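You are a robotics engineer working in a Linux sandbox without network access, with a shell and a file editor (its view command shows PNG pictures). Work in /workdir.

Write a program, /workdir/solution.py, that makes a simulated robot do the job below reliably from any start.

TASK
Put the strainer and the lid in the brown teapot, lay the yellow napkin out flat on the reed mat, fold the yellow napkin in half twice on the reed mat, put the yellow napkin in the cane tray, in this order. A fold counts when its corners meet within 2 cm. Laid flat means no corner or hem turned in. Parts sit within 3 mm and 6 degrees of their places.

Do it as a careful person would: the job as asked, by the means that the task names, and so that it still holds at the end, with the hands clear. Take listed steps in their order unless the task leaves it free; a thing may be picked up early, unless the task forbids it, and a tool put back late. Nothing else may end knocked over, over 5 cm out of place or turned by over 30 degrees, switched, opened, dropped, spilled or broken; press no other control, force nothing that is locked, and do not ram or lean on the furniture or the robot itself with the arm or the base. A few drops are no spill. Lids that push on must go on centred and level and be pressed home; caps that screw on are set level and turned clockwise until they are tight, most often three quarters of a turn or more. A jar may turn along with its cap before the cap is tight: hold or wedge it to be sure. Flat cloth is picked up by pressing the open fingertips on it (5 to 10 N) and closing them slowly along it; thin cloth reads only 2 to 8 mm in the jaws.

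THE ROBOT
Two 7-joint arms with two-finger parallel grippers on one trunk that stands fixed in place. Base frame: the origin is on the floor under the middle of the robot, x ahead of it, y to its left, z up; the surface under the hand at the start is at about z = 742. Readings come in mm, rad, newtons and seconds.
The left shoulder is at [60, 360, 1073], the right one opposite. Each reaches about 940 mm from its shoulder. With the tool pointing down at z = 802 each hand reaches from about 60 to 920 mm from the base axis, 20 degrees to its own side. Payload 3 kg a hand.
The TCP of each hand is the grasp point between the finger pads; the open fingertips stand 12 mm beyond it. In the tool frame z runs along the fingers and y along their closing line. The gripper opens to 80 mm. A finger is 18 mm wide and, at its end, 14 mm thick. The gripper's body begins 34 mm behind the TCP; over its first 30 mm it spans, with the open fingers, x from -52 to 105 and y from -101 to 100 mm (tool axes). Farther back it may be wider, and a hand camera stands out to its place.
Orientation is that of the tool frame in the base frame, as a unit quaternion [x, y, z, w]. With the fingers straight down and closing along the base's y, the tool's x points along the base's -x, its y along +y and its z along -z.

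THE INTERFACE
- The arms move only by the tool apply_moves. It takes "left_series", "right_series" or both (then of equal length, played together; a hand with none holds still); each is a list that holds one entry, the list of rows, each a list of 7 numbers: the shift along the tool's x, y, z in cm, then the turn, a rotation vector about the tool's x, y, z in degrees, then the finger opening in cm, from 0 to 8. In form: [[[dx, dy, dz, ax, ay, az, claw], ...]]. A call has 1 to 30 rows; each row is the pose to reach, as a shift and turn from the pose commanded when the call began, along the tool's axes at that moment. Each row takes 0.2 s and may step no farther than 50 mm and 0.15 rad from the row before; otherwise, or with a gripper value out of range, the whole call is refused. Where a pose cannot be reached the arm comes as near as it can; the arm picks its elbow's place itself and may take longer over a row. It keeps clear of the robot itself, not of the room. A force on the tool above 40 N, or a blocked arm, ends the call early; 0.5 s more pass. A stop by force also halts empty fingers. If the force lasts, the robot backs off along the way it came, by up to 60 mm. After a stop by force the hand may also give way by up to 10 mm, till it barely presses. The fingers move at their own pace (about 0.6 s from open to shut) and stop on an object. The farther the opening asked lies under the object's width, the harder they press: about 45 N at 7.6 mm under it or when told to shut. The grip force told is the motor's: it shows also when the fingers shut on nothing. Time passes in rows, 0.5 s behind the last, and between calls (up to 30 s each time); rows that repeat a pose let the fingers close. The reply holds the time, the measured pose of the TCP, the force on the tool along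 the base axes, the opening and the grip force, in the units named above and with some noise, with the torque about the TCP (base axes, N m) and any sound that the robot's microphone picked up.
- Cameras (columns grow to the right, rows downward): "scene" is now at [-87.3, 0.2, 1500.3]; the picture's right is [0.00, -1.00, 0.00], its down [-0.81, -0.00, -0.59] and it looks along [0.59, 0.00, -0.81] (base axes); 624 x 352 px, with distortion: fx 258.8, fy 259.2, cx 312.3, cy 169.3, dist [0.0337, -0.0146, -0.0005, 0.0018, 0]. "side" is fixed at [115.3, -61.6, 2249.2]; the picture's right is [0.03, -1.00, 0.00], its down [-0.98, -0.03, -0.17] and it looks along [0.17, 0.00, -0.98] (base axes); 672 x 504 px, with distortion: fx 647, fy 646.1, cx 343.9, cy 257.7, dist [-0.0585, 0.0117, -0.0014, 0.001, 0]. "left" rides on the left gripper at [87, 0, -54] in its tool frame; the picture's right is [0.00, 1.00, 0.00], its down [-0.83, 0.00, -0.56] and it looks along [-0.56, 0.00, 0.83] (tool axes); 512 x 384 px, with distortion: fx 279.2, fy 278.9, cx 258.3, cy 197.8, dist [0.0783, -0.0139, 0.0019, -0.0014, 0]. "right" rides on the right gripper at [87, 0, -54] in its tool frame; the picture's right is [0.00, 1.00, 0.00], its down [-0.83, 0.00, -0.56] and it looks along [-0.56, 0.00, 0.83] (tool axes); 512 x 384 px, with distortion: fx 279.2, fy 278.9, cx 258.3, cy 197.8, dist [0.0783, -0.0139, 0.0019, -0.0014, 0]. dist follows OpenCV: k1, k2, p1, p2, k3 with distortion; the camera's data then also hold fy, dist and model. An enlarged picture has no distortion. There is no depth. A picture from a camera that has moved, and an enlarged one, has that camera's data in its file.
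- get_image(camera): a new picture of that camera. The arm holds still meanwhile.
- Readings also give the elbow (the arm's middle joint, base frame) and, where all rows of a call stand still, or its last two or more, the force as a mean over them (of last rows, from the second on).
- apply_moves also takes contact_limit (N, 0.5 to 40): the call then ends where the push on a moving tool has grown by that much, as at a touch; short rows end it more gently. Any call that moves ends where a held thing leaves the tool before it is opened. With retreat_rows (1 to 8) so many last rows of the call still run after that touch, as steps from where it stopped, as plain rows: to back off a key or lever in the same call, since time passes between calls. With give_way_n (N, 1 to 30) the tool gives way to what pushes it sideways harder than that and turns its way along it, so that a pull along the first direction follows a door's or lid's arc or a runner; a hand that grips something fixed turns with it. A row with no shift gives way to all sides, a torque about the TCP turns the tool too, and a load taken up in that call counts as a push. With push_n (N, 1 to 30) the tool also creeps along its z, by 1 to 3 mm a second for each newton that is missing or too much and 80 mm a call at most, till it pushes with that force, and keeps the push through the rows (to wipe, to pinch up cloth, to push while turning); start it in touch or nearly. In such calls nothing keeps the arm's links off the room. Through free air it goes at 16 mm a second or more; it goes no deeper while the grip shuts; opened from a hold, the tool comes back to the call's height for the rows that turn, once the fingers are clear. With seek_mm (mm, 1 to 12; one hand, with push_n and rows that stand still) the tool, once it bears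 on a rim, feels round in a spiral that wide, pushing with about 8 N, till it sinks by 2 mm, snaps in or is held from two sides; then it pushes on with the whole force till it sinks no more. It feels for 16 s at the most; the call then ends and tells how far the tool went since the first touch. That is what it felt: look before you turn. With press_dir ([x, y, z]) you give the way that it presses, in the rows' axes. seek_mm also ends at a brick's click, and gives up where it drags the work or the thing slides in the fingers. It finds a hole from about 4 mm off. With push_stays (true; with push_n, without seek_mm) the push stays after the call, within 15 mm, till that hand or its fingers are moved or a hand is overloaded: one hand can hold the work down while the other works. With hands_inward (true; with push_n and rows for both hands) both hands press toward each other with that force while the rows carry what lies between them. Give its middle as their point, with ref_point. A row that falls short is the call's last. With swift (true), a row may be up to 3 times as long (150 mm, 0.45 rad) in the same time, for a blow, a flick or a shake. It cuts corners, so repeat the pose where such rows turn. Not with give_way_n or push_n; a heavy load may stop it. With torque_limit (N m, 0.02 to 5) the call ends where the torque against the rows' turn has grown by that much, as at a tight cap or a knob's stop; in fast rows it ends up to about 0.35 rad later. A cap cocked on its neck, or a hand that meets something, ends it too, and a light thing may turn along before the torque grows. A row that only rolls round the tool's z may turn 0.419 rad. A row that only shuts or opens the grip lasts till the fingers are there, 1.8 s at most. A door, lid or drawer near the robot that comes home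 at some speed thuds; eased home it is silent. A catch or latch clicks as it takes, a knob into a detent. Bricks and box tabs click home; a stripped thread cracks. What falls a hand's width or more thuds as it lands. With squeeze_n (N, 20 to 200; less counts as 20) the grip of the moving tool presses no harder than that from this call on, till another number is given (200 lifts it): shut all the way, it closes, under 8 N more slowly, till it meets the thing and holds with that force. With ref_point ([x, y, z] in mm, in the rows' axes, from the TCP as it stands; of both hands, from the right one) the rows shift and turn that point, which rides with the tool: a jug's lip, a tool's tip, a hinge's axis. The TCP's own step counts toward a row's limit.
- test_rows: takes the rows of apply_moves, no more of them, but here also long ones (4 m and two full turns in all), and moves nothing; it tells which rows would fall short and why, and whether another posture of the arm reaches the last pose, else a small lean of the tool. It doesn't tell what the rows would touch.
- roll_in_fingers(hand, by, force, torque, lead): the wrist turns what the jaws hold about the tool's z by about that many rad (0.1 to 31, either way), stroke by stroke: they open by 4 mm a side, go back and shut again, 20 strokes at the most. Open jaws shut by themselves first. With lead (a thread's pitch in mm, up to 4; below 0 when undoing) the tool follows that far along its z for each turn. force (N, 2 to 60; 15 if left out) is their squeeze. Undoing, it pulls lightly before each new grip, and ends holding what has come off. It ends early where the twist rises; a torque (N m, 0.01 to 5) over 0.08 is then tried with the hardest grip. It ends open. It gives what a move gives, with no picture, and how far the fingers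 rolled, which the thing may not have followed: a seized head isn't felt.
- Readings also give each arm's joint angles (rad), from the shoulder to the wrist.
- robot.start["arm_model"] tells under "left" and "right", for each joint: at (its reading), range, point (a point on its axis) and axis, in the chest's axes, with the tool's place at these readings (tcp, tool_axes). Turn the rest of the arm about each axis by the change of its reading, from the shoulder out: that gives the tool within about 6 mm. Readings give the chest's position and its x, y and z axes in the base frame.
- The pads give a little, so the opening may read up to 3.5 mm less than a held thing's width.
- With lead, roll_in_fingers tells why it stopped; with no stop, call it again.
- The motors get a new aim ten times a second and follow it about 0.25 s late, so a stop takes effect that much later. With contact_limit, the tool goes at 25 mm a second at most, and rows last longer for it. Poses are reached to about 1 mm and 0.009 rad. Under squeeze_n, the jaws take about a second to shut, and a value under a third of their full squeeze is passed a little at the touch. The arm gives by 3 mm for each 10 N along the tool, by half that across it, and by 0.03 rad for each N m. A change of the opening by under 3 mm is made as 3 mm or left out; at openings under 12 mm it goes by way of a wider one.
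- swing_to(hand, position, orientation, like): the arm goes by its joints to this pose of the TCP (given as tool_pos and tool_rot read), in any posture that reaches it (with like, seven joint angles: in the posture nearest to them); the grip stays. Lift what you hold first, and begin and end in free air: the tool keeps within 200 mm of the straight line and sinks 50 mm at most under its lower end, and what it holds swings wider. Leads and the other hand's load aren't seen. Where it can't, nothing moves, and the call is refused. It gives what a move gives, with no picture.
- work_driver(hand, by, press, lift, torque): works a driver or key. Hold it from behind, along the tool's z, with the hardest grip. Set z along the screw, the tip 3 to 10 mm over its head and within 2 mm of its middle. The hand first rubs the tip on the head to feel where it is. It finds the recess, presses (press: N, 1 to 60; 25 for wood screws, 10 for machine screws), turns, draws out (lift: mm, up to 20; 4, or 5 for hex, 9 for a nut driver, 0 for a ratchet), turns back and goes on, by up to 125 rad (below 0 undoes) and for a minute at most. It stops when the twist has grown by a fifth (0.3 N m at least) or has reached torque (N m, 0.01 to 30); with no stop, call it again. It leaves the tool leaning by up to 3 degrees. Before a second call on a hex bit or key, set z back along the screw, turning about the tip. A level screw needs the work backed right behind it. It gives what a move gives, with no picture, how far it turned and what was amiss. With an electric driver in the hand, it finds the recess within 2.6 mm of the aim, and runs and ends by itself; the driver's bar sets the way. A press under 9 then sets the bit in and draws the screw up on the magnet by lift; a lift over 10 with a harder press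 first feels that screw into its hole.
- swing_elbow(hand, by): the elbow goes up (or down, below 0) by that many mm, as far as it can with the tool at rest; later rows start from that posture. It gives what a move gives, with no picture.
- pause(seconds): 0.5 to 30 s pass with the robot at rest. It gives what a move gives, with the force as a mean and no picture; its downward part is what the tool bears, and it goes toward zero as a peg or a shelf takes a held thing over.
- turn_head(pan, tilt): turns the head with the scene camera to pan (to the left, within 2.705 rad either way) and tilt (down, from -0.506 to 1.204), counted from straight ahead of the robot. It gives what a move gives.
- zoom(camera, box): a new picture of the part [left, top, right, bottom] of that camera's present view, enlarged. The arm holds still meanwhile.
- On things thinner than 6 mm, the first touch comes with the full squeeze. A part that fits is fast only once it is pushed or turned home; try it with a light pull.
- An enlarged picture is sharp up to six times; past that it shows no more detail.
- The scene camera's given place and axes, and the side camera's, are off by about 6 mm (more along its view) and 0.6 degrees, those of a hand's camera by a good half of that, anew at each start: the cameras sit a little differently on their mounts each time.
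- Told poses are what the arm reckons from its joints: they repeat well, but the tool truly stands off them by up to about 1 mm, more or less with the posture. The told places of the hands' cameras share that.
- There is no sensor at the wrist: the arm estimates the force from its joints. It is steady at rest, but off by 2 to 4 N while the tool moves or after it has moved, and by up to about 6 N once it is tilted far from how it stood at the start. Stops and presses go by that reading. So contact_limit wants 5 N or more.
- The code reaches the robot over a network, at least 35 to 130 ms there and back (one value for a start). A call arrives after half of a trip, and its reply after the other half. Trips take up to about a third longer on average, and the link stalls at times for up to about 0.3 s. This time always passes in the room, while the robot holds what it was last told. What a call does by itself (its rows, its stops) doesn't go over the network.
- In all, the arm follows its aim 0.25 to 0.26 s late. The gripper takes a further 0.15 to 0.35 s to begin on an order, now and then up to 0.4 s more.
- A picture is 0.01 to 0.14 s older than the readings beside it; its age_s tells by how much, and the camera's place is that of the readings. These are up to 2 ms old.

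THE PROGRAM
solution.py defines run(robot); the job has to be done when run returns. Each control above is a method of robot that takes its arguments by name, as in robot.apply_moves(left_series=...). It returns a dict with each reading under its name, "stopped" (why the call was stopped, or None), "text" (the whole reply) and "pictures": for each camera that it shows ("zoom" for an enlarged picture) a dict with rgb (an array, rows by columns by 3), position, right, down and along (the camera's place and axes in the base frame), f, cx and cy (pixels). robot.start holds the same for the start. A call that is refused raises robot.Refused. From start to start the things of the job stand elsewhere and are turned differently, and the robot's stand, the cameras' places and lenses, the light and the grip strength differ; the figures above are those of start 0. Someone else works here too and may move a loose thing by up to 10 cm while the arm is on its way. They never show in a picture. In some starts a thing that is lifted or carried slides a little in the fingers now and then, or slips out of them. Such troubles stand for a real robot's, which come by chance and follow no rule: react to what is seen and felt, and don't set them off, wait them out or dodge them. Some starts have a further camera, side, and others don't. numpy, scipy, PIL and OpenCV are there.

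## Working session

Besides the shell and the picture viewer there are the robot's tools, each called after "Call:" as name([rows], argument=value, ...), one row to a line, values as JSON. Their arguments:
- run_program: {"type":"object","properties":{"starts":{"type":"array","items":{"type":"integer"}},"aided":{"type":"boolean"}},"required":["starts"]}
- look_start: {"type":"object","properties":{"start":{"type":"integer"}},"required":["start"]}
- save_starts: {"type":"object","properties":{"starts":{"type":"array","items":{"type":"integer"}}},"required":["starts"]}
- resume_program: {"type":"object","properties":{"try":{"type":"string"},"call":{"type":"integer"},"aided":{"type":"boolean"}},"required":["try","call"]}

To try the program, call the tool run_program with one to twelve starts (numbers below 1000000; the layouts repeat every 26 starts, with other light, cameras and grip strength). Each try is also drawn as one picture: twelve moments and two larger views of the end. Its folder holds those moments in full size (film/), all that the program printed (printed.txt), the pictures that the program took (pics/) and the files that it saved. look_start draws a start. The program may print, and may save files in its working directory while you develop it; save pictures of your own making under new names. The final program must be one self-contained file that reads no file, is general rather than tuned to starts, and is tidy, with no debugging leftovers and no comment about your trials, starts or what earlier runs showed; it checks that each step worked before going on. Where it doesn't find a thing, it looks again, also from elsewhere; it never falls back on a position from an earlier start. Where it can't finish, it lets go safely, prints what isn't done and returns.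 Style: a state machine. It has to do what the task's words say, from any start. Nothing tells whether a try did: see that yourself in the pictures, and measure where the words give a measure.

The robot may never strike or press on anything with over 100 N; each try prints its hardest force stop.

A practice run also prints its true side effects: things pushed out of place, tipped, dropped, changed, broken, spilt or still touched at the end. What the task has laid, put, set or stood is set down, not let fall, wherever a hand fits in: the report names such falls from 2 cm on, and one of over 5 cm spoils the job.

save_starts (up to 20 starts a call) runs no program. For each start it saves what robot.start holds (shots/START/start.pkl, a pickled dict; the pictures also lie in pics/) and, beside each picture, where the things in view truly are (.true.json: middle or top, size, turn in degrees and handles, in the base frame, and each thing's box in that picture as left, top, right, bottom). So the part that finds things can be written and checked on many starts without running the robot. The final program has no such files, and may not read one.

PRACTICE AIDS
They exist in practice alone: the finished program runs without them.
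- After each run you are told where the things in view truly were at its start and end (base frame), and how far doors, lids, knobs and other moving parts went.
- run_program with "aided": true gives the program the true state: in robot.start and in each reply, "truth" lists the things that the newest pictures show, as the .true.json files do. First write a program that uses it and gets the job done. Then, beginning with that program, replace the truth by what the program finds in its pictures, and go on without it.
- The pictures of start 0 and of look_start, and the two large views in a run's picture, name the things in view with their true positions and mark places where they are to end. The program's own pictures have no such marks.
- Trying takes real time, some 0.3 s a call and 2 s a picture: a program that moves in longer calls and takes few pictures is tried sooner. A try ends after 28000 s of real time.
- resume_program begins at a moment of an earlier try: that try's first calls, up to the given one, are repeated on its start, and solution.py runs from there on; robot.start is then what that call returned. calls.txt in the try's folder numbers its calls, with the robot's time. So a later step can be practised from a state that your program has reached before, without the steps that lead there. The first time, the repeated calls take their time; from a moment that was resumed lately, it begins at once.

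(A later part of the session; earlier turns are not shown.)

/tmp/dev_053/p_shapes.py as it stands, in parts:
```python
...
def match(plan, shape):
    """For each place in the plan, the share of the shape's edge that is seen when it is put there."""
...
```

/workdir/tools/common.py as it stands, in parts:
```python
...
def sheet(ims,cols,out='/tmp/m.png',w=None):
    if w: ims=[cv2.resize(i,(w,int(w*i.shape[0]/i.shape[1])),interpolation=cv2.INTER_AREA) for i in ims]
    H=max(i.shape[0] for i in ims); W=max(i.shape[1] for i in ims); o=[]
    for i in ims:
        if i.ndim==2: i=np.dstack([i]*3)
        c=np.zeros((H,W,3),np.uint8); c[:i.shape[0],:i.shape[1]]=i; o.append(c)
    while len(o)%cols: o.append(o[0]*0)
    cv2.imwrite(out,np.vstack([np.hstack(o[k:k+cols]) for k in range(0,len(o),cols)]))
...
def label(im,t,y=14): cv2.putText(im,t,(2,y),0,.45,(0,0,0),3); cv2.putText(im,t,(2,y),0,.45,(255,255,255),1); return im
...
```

View /tmp/m.png

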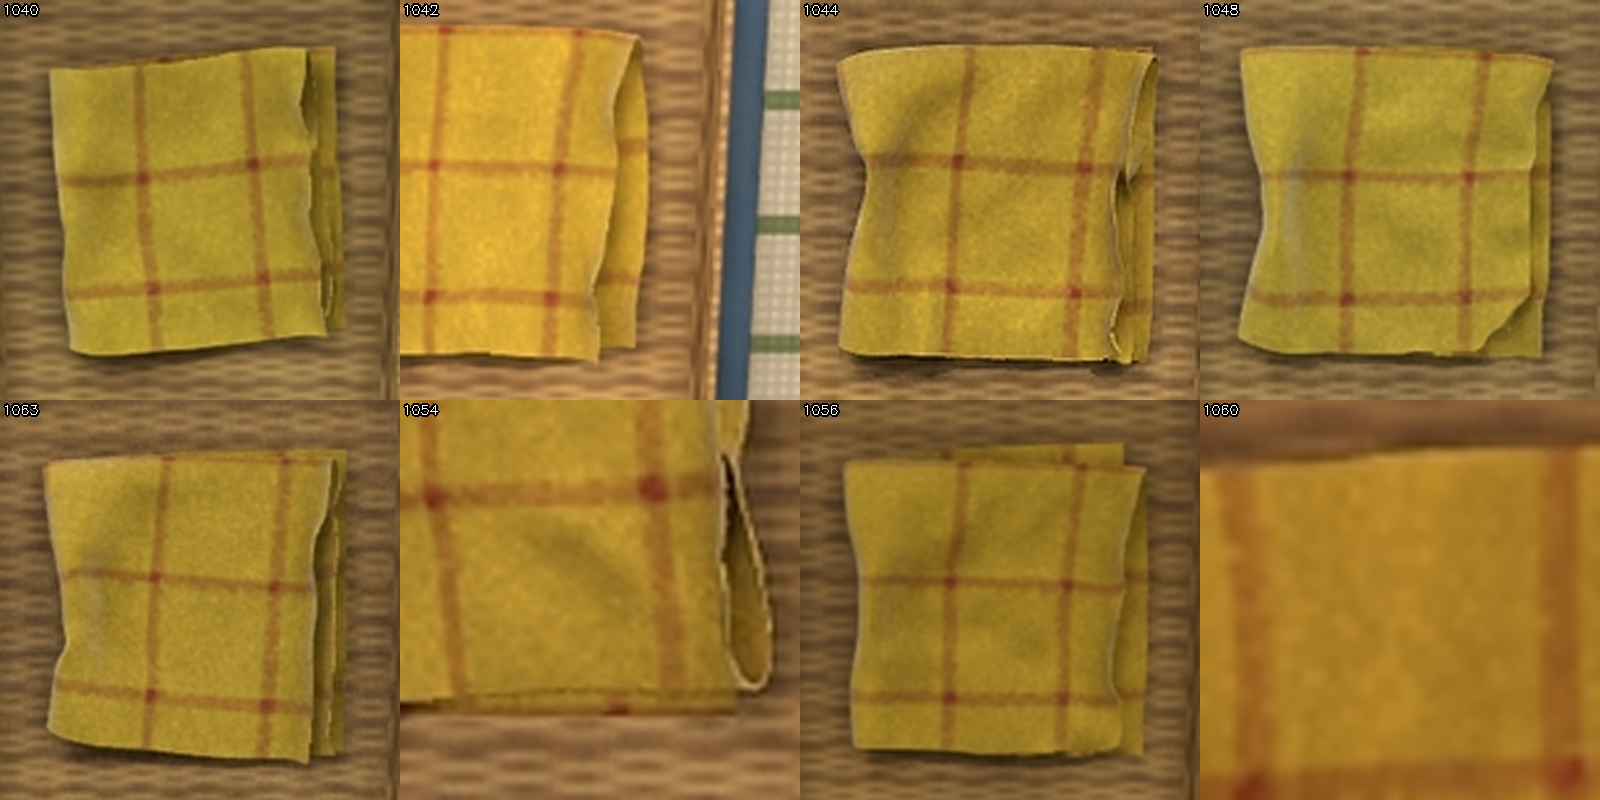

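```bash
cd /workdir; for k in square_up pats stow_lab stow4 knead; do f=$(grep -l "def $k" runs/*/solution.py | head -1); echo "== $k: $(grep -l "def $k" runs/*/solution.py | cut -c6-8 | uniq | tr '\n' ' ')"; grep -A22 "def $k" $f | cut -c1-260; done; cat dev/d_trace.py
```

```text
== square_up: 027 
    def square_up(self):
        """Stretches the shorter diagonal, a little too far, since the cloth springs back."""
        self.count("squaring the napkin", 12)
        left, right = min((self.quad[[2, 0]], self.quad[[3, 1]]), key=lambda ends: dist(*ends))
        pair = Pair((left + right) / 2, heading(left - right) % 360, dist(left, right) - 80, 0)
        wide = pair._replace(span=(dist(*self.quad[::2]) + dist(*self.quad[1::2])) / 2 - 80 + 10)
        ways = self.joined(self.pair_approach(pair, 14.0) + [self.pair_stop(p, -1, 14.0, 3) for p in (pair, wide)]
                           + [self.pair_stop(wide, 30, 14.0, 10)])
        if self.possible(ways):
            self.arms.move(ways)
        return self.spread

    def lay_again(self):
        """Has the napkin hung by the corners that lie well."""
        self.held, self.stalls, self.widest = [self.flaw.point] * 2, 0, 0.0
        return self.choose_hanging

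    def crosswise(self):
        """The heading of the line from the napkin's right side to its left."""
        return heading(self.quad[2:].sum(0) - self.quad[:2].sum(0))

    def centre(self):
        """Draws the napkin by its leading end to where it is worked on."""
== pats: 037 038 039 040 041 042 043 044 045 046 047 048 049 050 051 052 
def pats(j,a_,b_,inward,n,d,pairs,depth=-1.,back=7.,hand=None,tag='pat'):
    a=j.arms; u=unit(b_-a_); mid=(a_+b_)/2; h=hand or HANDS[int(mid[1]<-30)]
    yaw=min((heading(u)+90,heading(u)-90),key=lambda y:abs(a.roll(h,mid,y))); R=tool(yaw); L=dist(a_,b_)
    ss=sorted(np.linspace(-L/2+22,L/2-22,n),key=abs)
    P=lambda s,z,step:To(at(mid+s*u+back*inward,MAT_Z+FINGERTIP+z),R,14.,step)
    a.travel({h:P(0,140,45),other(h):j.eyes.parked(other(h),min(a_,b_,key=lambda p:SIDE[h]*p[1]))})
    for s in ss:
        a.move({h:[P(s,26,45),P(s,12,14),P(s,depth,4),P(s,depth,4)]}); log('pat',s,hands())
        a.move({h:[P(s,26,14)]}); rel(f'{tag}{s:.0f}',d,pairs)
    return h
def run(robot):
    global ARC
    ARC=((0.3,0.45),(0.65,0.8),(1.0,1.0),(1.35,0.76),(1.65,0.48),(1.88,0.2))
    j=flat9(robot); a=j.arms; HOOK['split']=False
    look(j,'flat'); q=j.napkin.lengthwise(); d=unit(q[1]+q[2]-q[0]-q[3]); P=[(0,1),(3,2)]
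    C=C4(); log(C); 
    near=[int(np.argmin(np.linalg.norm(C[:,:2]-q[k],axis=1))) for k in range(4)]; P=[(near[0],near[1]),(near[3],near[2])]
    src,dst=pr(q[3],q[0],0,14),pr(q[2],q[1],0,14)
    scoop2(j,src,d); rel('grip',d,P)
    p,e=sh(src,d*28),sh(dst,d*(6-28)); R=dist(p.middle,e.middle)/2
    a.move(j.joined([j.pair_stop(blend(p,e,s/2),z*R,step=22) for s,z in ARC]+[j.pair_stop(e,10,step=10),j.pair_stop(e,4,step=4)]),rest=1); rel('end',d,P); both(j,'end',200)
    letgo(j,dst,d,over=6,end=4); rel('open',d,P); both(j,'open',200)
    flatten2(j,dst,d); rel('iron',d,P); both(j,'iron',200)
== stow_lab: 050 051 052 
def stow_lab(j,pin=22,c0=31,creep=0,lagrows=1,dip=4,press=2,high=62,off=0,pics=True,tag=''):
    arms=a=j.arms; table=j.table; hand='right'
    middle, *sides = j.napkin.box()
    side = max(sides, key=lambda s: abs(unit(s) @ j.crease_side))
    outward, direction = unit(side) * np.sign(side @ j.crease_side), along(table.tray_yaw - 90)
    op=across(outward)*np.sign(across(outward)@(C4()[:,:2].mean(0)-middle))
    edge = j.napkin.nearest(middle + outward * np.linalg.norm(side) / 2+off*op)
    end = table.tray - 50 * along(table.tray_yaw) + (NAPKIN / 4 - pin + 8) * direction
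    swing = wrap(heading(direction) - heading(outward))
    yaw = min((heading(outward) + 90, heading(outward) - 90), key=lambda y: max(abs(arms.roll(hand, edge, y)), abs(arms.roll(hand, end, y + swing))))
    D=lambda: -turn(UP,yaw_of(a.pose(hand)[1])-yaw)[:2,:2]@outward
    R = turn(at(across(outward), 0), dip) @ arms.leaned(hand, at(edge, 760), tool(yaw))
    z = MAT_Z + fingertip_drop(R, c0) - press
    cs=np.r_[np.arange(c0,2.9,-3.1),0]; n=len(cs)
    P=lambda k: edge-(pin+creep*k/(n-1)-cs[k]/2)*outward
    arms.travel({hand: To(at(P(0), SAFE_HEIGHT), R, c0), other(hand): j.eyes.parked(other(hand), edge)})
    arms.move({hand: [To(at(P(0), z + 30)), To(at(P(0), z + 10), step=12), To(at(P(0), z), step=3)]},rest=1); own('pressed',D()); log(hands()[60:])
    arms.move({hand: [To(at(P(int(np.clip(k-lagrows,0,n-1))), z), claw=float(cs[min(k,n-1)])) for k in range(1,n+lagrows+2)]}); own('shut',D()); pics and snap(j,tag+'shut',[hand])
    g=P(n-1); j.lift({hand: [To(at(g, z + 30), step=10)]}, rest=1); own('lift',D())
    knots = np.array([g, edge + 10 * outward + 30 * direction, end - 290 * direction, end - 230 * direction])
    way = []
    for share in np.linspace(0, 1, 9)[1:]:
        point = at(np.array([1, 3, 3, 1]) * share ** np.arange(4) * (1 - share) ** np.arange(3, -1, -1) @ knots, MAT_Z + FINGERTIP + 40+(high-62)*share)
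== stow4: 079 
def stow4(j,tail,pre=0,pics=()):
    self=j; arms,table,hand=j.arms,j.table,'right'; a=arms
    middle,*sides=j.napkin.box()
    outward=max((sign*unit(side) for side in sides for sign in(1,-1)),key=j.creases[1].dot)
    spot,course=j.napkin.nearest(middle+NAPKIN/4*outward),along(table.tray_yaw-90)
    place=table.tray-50*along(table.tray_yaw); end,swing=place+40*course,wrap(heading(course)-heading(outward))
    yaw=min((heading(outward)+90,heading(outward)-90),key=lambda y:max(abs(arms.roll(hand,spot,y)),abs(arms.roll(hand,end,y+swing))))
    edge=Edge(Pair(spot,yaw,0.,0.),outward)
    arms.travel({hand:j.approach_edge(edge)[0][hand]._replace(position=at(spot,SAFE_HEIGHT)),other(hand):j.eyes.parked(other(hand),spot)})
    log('take',j.take_edge(edge,[hand])); own('lift',-outward)
    knots=np.array([arms.aim[hand][0][:2],spot+10*outward+30*course,end-280*course,end-220*course]); way=[]
    L=lambda lean:turn(at(across(course),0),-lean)
    for share in np.linspace(0,1,9)[1:]:
        point=np.array([1,3,3,1])*share**np.arange(4)*(1-share)**np.arange(3,-1,-1)@knots
        way.append(j.stop(hand,point,tool(yaw+swing*min(1.4*share,1)),40+30*share,0,20))
    a.move({hand:way}); own('curve',-course)
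    for k,(back,above,lean,step) in enumerate(tail):
        r=a.move({hand:[j.stop(hand,end-back*course,L(lean)@tool(yaw+swing),above,0,step)]}); own(f'tow{back} {r}',-course)
        if k in pics: film(j,f'tow{k}')
    arms.move({hand:[To(),To(arms.shifted(hand,at(12*course,0)),claw=24.,step=4),To(),To(arms.shifted(hand,at(12*course,30)),step=10)]}); own('opened',-course)
    a.move({hand:[To(a.raised(hand,SAFE_HEIGHT+30),tool(yaw+swing),step=25)]}); own('away',-course); snap(j,'away',[hand])
== knead: 039 040 041 042 043 044 045 046 047 048 049 050 051 052 
def knead(j,h,tip,din,cover=8,c0=26,c1=3,depth=0,lean=0.,tag='k',reopen=True):
    S=lambda c,z,s=35:one(j,h,tip,din,c,cover+c0,z,s,lean); a=j.arms
    a.move({h:[S(c0,35),S(c0,16,14),S(c0,-depth,4),S(c0,-depth)]},rest=1); log(hands()); zs(j,tag+'press',h,130)
    a.move({h:[S(c,-depth,4) for c in np.linspace(c0,c1,6)[1:]]},rest=2); zs(j,tag+'shut',h,130)
    a.move({h:([S(c,-depth,4) for c in np.linspace(c1,c0,6)[1:]]+[S(c0,-depth)]*2 if reopen else [])+[S(c0,35,10)]},rest=1); zs(j,tag+'off',h,130)
def run(robot):
    j,dst,d,P=end2(robot); a=j.arms; h='right'
    release(j,dst,d); rel('open',d,P)
    iron2(j,dst._replace(span=dst.span+24),d); rel('iron',d,P); zsnap(j,'iron','right',160)
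    s=across(d); X=C4()[1,:2]+3*d
    go1(j,h,X+6*s,-d,50,4); iron1(j,h,X+6*s,-d); rel('iron1',d,P); zs(j,'iron1',h,130)
    X=C4()[1,:2]+3*d
    knead(j,h,X+6*s,-d); rel('knead',d,P)
    X=C4()[1,:2]+2*d; g=unit(s-d)
    knead(j,h,X,g,cover=10,tag='diag'); rel('kneaddiag',d,P)


# ======== development only
import os, time, pickle, re, json, traceback
np.set_printoptions(precision=1, suppress=True, linewidth=200)
T0=time.time(); LOG=open('log.txt','a'); START=int((re.findall(r'start(\d+)',os.getcwd()) or [0])[-1])
TRUTH={}; NCALL=[0]; NOW=[0.]; STATE=['']; JOB=[None]; HOOK={}
def log(*a): print(f'[{NCALL[0]} {NOW[0]:.0f}s {time.time()-T0:.0f}]',*a,file=LOG,flush=True)
def note_truth(r):
    for t in r.get('truth',[]): TRUTH[t['name']]=t
def cloth():
    n=TRUTH.get('yellow napkin')
    if not n: return ''
    C=np.array(n['own_corners']); D=np.linalg.norm(C[:,None]-C,axis=-1)
    return f"open {n['lies_open']} near {np.sort(D,1)[:,1].max():.0f} all {D.max():.0f} {C.astype(int).tolist()}"
def parts(): return [(k[-6:],TRUTH[k]['centre'],TRUTH[k]['tilt']) for k in ('teapot strainer','brown teapot lid','brown teapot') if k in TRUTH]
def hands(): 
    a=JOB[0].arms; return ' '.join(f"{h[0].upper()}{a.pose(h)[0]} F{a.force(h)} o{a.opening(h)} g{a.grip(h)}" for h in HANDS)
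class Spy:
    def __init__(s,robot): s.r=robot; s.start=robot.start; s.Refused=robot.Refused; note_truth(robot.start)
    def __getattr__(s,name):
        def f(**a):
            NCALL[0]+=1
            try: r=getattr(s.r,name)(**a)
            except s.Refused as e: log('   REFUSED',name,str(e)[:200]); raise
            note_truth(r); NOW[0]=r.get('t',NOW[0])
            if name=='apply_moves' and HOOK.get('text'): log(r['text'][:1500])
            if name=='swing_to': log('   SWING',a['hand'],'like' in a)
            if r.get('stopped'): log('   STOP',r['stopped'][:90],[r.get(h+'_opening') for h in HANDS])
            if name in('apply_moves','test_rows') and ('short' in r['text'] or 'sound' in r['text']): log('   TEXT' if name!='test_rows' else '   TEST',[l[:170] for l in r['text'].split('\n') if 'short' in l or 'sound' in l])
            if name=='apply_moves' and ('push_n' in a or 'contact_limit' in a): log('   moved',{k:v for k,v in a.items() if k in('push_n','contact_limit')},*[f"{h[0].upper()}{np.array(r[h+'_tool_pos'])} F{np.array(r[h+'_ft_force'])} o{r[h+'_opening']}" for h in HANDS if h+'_series' in a])
            return r
        return f
def wrap_method(cls,name,after):
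    old=getattr(cls,name)
    def new(self,*a,**k):
        r=old(self,*a,**k); after(self,r,*a,**k); return r
    new.__name__=name; setattr(cls,name,new)
def _moved(s,r,ways,*a,**k):
    off={h:(round(dist(s.pose(h)[0],s.aim[h][0]),1),round(float(Rotation.from_matrix(s.aim[h][1].T@s.pose(h)[1]).magnitude()),3)) for h in ways}
    if not r or any(a>3.5 and s.pose(h)[0][2]>775 or b>.03 for h,(a,b) in off.items()): log('   move',r,off)
wrap_method(Arms,'move',_moved)
def keep(tag,view,**more):
    t=JOB[0].table
    pickle.dump(dict(view={**view.__dict__,'rgb':view.rgb.astype(np.float16)},truth=dict(TRUTH),state=STATE[0],mat=t.mat,tray=t.tray,tray_yaw=t.tray_yaw,pot=t.pot,**more),open(f'v{NCALL[0]:04d}_{STATE[0]}_{tag}.pkl','wb'))
LAST=[None]
def _seen(s,r,cam,*a): LAST[0]=(r,cam); (STATE[0] in('survey','find_part','pick_part','seat_part','check_seat','fold_once','fold_again','stow') and keep(cam,r))
wrap_method(Eyes,'view',_seen); wrap_method(Eyes,'close_up',_seen)
def quadlog(o):
    if o.area<7e4: return ''
    q=np.array([f.point for f in o.flaws()[::2]]); return 'L'+str(np.r_[np.linalg.norm(np.roll(q,-1,0)-q,axis=1),dist(q[0],q[2]),dist(q[1],q[3])].round().astype(int))
def _napkin(s,o):
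    keep('napkin',LAST[0][0],hand=LAST[0][1],c=o.middle,did=HOOK.get('did',''),held=s.held,creases=list(s.creases)); b=o.box()
    log('NAPKIN after',HOOK.get('did',''),'area',round(o.area/841),'box',np.linalg.norm(b[1:],axis=1),'flaws',np.array([f.size for f in o.flaws()]) if o.area>7e4 else '',cloth(),quadlog(o))
wrap_method(ClothWork,'see_napkin',_napkin)
def _closer(s,o):
    if STATE[0] in('check_fold','check_stowed'):
        h=LAST[0][1]; keep('close',s.eyes.close_up(h,at(o.middle,MAT_Z),175 if len(s.creases)==1 else 115),hand=h,c=o.middle,did=HOOK.get('did',''),creases=list(s.creases))
wrap_method(ClothWork,'see_napkin',_closer)
wrap_method(ClothWork,'pinch',lambda s,r,g: log('   pinch',r,[(x.spot,round(x.yaw),x.tilt,int(x.out.any())) for x in g.values()],[s.arms.opening(h) for h in g]))
wrap_method(ClothWork,'press',lambda s,r,g: log('   press',[(round(float(r[h]-s.touch(g[h])[2]),1),float(s.arms.force(h)[2])) for h in g]))
wrap_method(ClothWork,'slide',lambda s,r,*a,**k: log('   slide',r,*a))
wrap_method(ClothWork,'lift',lambda s,r,w,**k: log('   lift',r,[(s.arms.opening(h),s.arms.grip(h)) for h in w],cloth() if STATE[0][:4] in('fold','stow') else ''))
def C4(): return np.array(TRUTH['yellow napkin']['own_corners'],float)
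def stage(tag): log('   STAGE',tag,json.dumps(dict(C=C4().tolist(),L=JOB[0].arms.pose('left')[0].tolist(),R=JOB[0].arms.pose('right')[0].tolist(),o=[JOB[0].arms.opening(h) for h in HANDS])))
def zkeep(j,tag,w=120):
    for h in HANDS:
        r=j.arms.call('zoom',camera=h,box=[256-w,max(384-int(w*1.5),0),256+w,384]); keep(tag+'_'+h,View(r['pictures']['zoom'],j.eyes.gains[h]).remounted(j.eyes.errors[h]),pose=j.arms.pose(h))
_scoop=EdgeWork.scoop
def _scoop2(s,ways):
    F=[s.arms.force(h) for h in ways]; Z=[round(float(s.arms.pose(h)[0][2]-ways[h][0].position[2]),1) for h in ways]; r=_scoop(s,ways); log('   SCOOP',len(s.creases),r,*F,Z,'->',*[s.arms.force(h) for h in ways],dict(s.setbacks)); return r
EdgeWork.scoop=_scoop2
def _over(s,stops):
    stage('grip')
    r=s.arms.move(s.joined(stops),rest=1); stage('arc7'); return r
if HOOK.get('split',True): FoldStates.carry_over=_over
def _letgo(s,edge,hands):
    stage('down')
    for k,stops in enumerate(s.laying_stops(edge)): s.arms.move(s.joined(stops,hands),lead=True); k or stage('open')
EdgeWork.lay_edge=_letgo
wrap_method(EdgeWork,'layer_left',lambda s,r,e,h: log('   left',h,r,s.arms.opening(h),json.dumps([np.round(e.pair.middle+SIDE[h]*e.pair.span/2*along(e.pair.angle),1).tolist(),np.round(e.outward,3).tolist()])))
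_fold=FoldStates.fold
def _fold2(s,quad): log('   QUAD',json.dumps(np.round(quad,1).tolist())); stage('start'); return _fold(s,quad)
FoldStates.fold=_fold2
wrap_method(FoldStates,'stow',lambda s,r: stage('stowed'))
wrap_method(EdgeWork,'take_edge',lambda s,r,*a: len(s.creases)==2 and stage('scooped'))
wrap_method(FoldStates,'fold',lambda s,r,*a: (stage('done'),log('   fold',r.__name__,s.napkin_at,s.creases)))
wrap_method(TeapotStates,'see_part',lambda s,r,*a,**k: log('   see',r,parts()[int(s.part is LID):][:1]))
wrap_method(Table,'pot_in',lambda s,r,*a: log('   pot',r,parts()))
wrap_method(Table,'find_mat',lambda s,r: log('   mat',s.mat,TRUTH.get('reed mat',{}).get('top'),s.eyes.errors['left'],s.eyes.errors['right']))
wrap_method(Table,'find_tray',lambda s,r: log('   tray',s.tray,s.tray_yaw,TRUTH.get('cane tray',{}).get('centre')))
wrap_method(Outline,'gap',lambda s,r,*a: log('   gap',round(r,1),np.linalg.norm(s.box()[1:],axis=1)))
MEMO=('chance','tries','steps_done','spot','foot','hand','clutter','napkin_at','held','stalls','widest','misses','setbacks','quad','cures','creases')
def memo(j): return dict(job={k:getattr(j,k) for k in MEMO},lid=j.part is LID,table={k:getattr(j.table,k) for k in('mat','tray','pot','tray_yaw')},eyes=dict(errors=j.eyes.errors,gains=j.eyes.gains,mount=j.eyes.mount,lens={h:v.__dict__ for h,v in j.eyes.lens.items()}),start={k:j.arms.robot.start[k] for k in('arm_model','chest position','pictures')},claw=j.arms.claw,aim=j.arms.aim,truth=dict(TRUTH))
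def drive(j,state,limit):
    JOB[0]=j; prev=''
    try:
        while state and NOW[0]<limit and state.__name__!=HOOK.get('until'):
            STATE[0]=n=state.__name__
            if n in('spread','check_fold','find_part','check_stowed'): pickle.dump(memo(j),open(f'memo{NCALL[0]:04d}_{n}.pkl','wb'))
            if n in('drag','peel','lay','comb','iron','tauten','turn_round','fold_once','fold_again','turn_strip','draw_near','stow','start_over') or n=='centre' and prev!='comb': HOOK['did']=n+(str(j.worst) if n in('comb','iron') else '')
            log('STATE',n,*(parts() if n in('check_seat','part_slipped') or n=='spread' and 'did' not in HOOK else []))
            state=state(); prev=n
            if state is None and HOOK.get('again'): log('DONE',cloth()); j.tries.clear(); state=j.start_over
    except Stuck as e: log('STUCK',e); print('Stuck',e)
    except Exception: log('CRASH',traceback.format_exc()); print(traceback.format_exc())
    j.withdraw(); log('END',j.steps_done,cloth()); print('steps',j.steps_done,'t',NOW[0])
def revive(robot,path):
    m=pickle.load(open(path,'rb')); r=robot.pause(seconds=0.5); robot.start={**r,**m['start']}; TRUTH.update(m['truth']); j=Job(robot)
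    for k,v in m['job'].items(): setattr(j,k,v)
    for k,v in m['table'].items(): setattr(j.table,k,v)
    j.part=LID if m['lid'] else STRAINER; j.eyes.errors=m['eyes']['errors']; j.eyes.gains=m['eyes']['gains']; j.eyes.mount=m['eyes']['mount'];  JOB[0]=j; return j
def run(robot):
    j=Job(Spy(robot)); drive(j,j.survey,LIMIT)
```

```bash
cd /workdir; python3 - <<'E'
import glob,re,collections,numpy as np
T=collections.defaultdict(list)
for d in glob.glob('runs/08[0-36]_*'):
    s=int(d.split('start')[1]); ev=[]
    try:
        for l in open(d+'/log.txt'):
            m=re.match(r'\[\d+ (\d+)s \d+\] STATE (\w+)',l)
            if m: ev.append((int(m[1]),m[2]))
    except OSError:
        for l in open(d+'/printed.txt'):
            m=re.match(r'(\d+) s: (.*)',l)
            if m: ev.append((int(m[1]),m[2]))
    a=next((t for t,n in ev if n=='spread'),None); b=next((t for t,n in ev if n=='smooth'),None)
    if a and b: T[s%26].append((b-a,s))
for k in sorted(T,key=lambda k:np.mean([x[0] for x in T[k]])): print(k,T[k])
E
grep -n "def move" -A42 dev/p_core.py; grep -n "def travel" -A25 dev/p_core.py; grep -n "^To\b\|^To =" -A3 dev/p_core.py; python3 - <<'E'
import glob,cv2,numpy as np,sys,json,re
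sys.path.insert(0,'/workdir/tools')
from common import *
calls={int(l.split()[0]):float(l.split()[1]) for l in open('/workdir/runs/086_start1045/calls.txt') if re.match(r'\s*\d+ ',l)}
fs=sorted(glob.glob('/workdir/runs/086_start1045/pics/*_zoom.png')); print(len(fs),fs[:3],fs[-2:])
z=[t for l in open('/workdir/runs/086_start1045/calls.txt') if 'zoom' in l for t in [float(l.split()[1])]]
print(len(z))
sheet([label(cv2.imread(f),str(t)) for f,t in zip(fs,z) if 470<t<790],5,w=320)
E
```

```text
9 [(50, 243), (77, 165)]
7 [(76, 241)]
19 [(81, 227), (80, 175)]
15 [(81, 171), (80, 249)]
18 [(82, 174)]
1 [(73, 183), (95, 209)]
4 [(82, 212), (87, 1044), (89, 186)]
20 [(55, 228), (93, 1060), (126, 176)]
14 [(88, 248), (90, 170), (102, 1054)]
5 [(101, 187), (89, 1045), (111, 213)]
23 [(116, 257), (119, 179), (80, 1063)]
3 [(97, 237), (117, 185)]
13 [(132, 247), (82, 169), (112, 221)]
25 [(130, 1065), (81, 181), (117, 259)]
10 [(116, 1050), (115, 166), (102, 218)]
22 [(111, 178)]
17 [(137, 173), (96, 251)]
8 [(81, 1048), (162, 216)]
16 [(78, 1056), (182, 172), (108, 224)]
12 [(138, 168), (118, 246)]
11 [(74, 167), (206, 245)]
0 [(158, 208), (191, 182), (98, 1040)]
2 [(112, 1042), (230, 210)]
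6 [(266, 214), (84, 188)]
24 [(176, 180)]
21 [(163, 1061), (220, 255), (202, 177)]
169:    def move(self, ways, rest=0, lead=False, **options):
170-        """Plays the ways together. True if every hand got to the end of its way.
171-
172-        The fingers answer later than the arm; with lead they get their orders a row early.
173-        """
174-        poses = {h: p + p[-1:] * rest for h, p in self.trace(ways).items()}
175-        if lead:
176-            poses = {h: [(*now[:2], then[2]) for now, then in zip(p, p[1:] + p[-1:])] for h, p in poses.items()}
177-        for first in range(0, len(next(iter(poses.values()))), 30):
178-            part = {h: p[first:first + 30] for h, p in poses.items()}
179-            reply = self.call("apply_moves", **{h + "_series": [self.rows(h, p)] for h, p in part.items()}, **options)
180-            arrived = not reply["stopped"]
181-            for h, p in part.items():
182-                position, rotation, self.claw[h] = p[-1]
183-                shift, twist = dist(self.pose(h)[0], position), Rotation.from_matrix(rotation.T @ self.pose(h)[1]).magnitude()
184-                off = shift > 12 or twist > 0.06
185-                self.aim[h] = position, rotation
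186-                if off or reply["stopped"] or "out of reach" in reply["text"]:
187-                    self.aim[h] = self.pose(h)[0], rotation if twist < 0.02 else self.pose(h)[1]
188-                    self.unsure.add(h)
189-                arrived &= not off
190-            if not arrived:
191-                return False
192-        return True
193-
194-    def clear(self, ways):
195-        """True if the hands can go these ways without falling short."""
196-        series = {}
197-        for h, poses in self.trace(ways).items():
198-            picked = np.linspace(len(poses) - 1, 0, min(len(poses), 30)).round().astype(int)[::-1]
199-            series[h + "_series"] = [self.rows(h, [poses[k] for k in picked])]
200-        try:
201-            return not any("fall short" in key for key in self.robot.test_rows(**series))
202-        except self.robot.Refused:
203-            return False
204-
205-    def swing(self, hand, position, rotation, **options):
206-        try:
207-            reply = self.call("swing_to", hand=hand, position=position.tolist(),
208-                              orientation=Rotation.from_matrix(rotation).as_quat().tolist(), **options)
209-        except self.robot.Refused:
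210-            return False
211-        arrived = not reply["stopped"] and dist(self.pose(hand)[0], position) < 5
226:    def travel(self, goals):
227-        """Lifts the hands off the work and apart, and takes them to their goals in free air."""
228-        gap = (self.aim["left"][0] - self.aim["right"][0])[:2]
229-        apart = at(unit(gap), 0) * max(340 - np.linalg.norm(gap), 0) / 2
230-        goals = {h: goal._replace(rotation=self.aim[h][1]) if goal.rotation is None else goal for h, goal in goals.items()}
231-        ways = {h: [To(self.raised(h, 790), step=30), To(self.raised(h, SAFE_HEIGHT) + SIDE[h] * apart), goal]
232-                for h, goal in goals.items()}
233-        arrived = self.move(ways, rest=1)
234-        for hand in sorted(goals, key=lambda h: -SIDE[h] * goals[h].position[1]):
235-            self.unwind(hand)
236-            if not (arrived or self.move({hand: [To(self.raised(hand, SAFE_HEIGHT + 50)), goals[hand]]}, rest=1)):
237-                self.swing(hand, *goals[hand][:2])
238-        return all(dist(self.aim[h][0], goal.position) < 10 for h, goal in goals.items())
239-
240-    def settle(self, hand):
241-        """Takes up what the hand is off its aim."""
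242-        self.move({hand: [To(2 * self.aim[hand][0] - self.pose(hand)[0])]})
243-
244-    def shifted(self, hand, by):
245-        return self.aim[hand][0] + np.asarray(by, float)
246-
247-    def raised(self, hand, z):
248-        """Straight above the hand, no lower than z."""
249-        return at(self.aim[hand][0], max(self.aim[hand][0][2], z))
250-
251-
22:To = namedtuple("To", "position rotation claw step", defaults=(None, None, None, 45.0))
23-
24-
25-# ---------------------------------------------------------------- geometry
72 ['/workdir/runs/086_start1045/pics/019_zoom.png', '/workdir/runs/086_start1045/pics/023_zoom.png', '/workdir/runs/086_start1045/pics/034_zoom.png'] ['/workdir/runs/086_start1045/pics/707_zoom.png', '/workdir/runs/086_start1045/pics/719_zoom.png']
72
```

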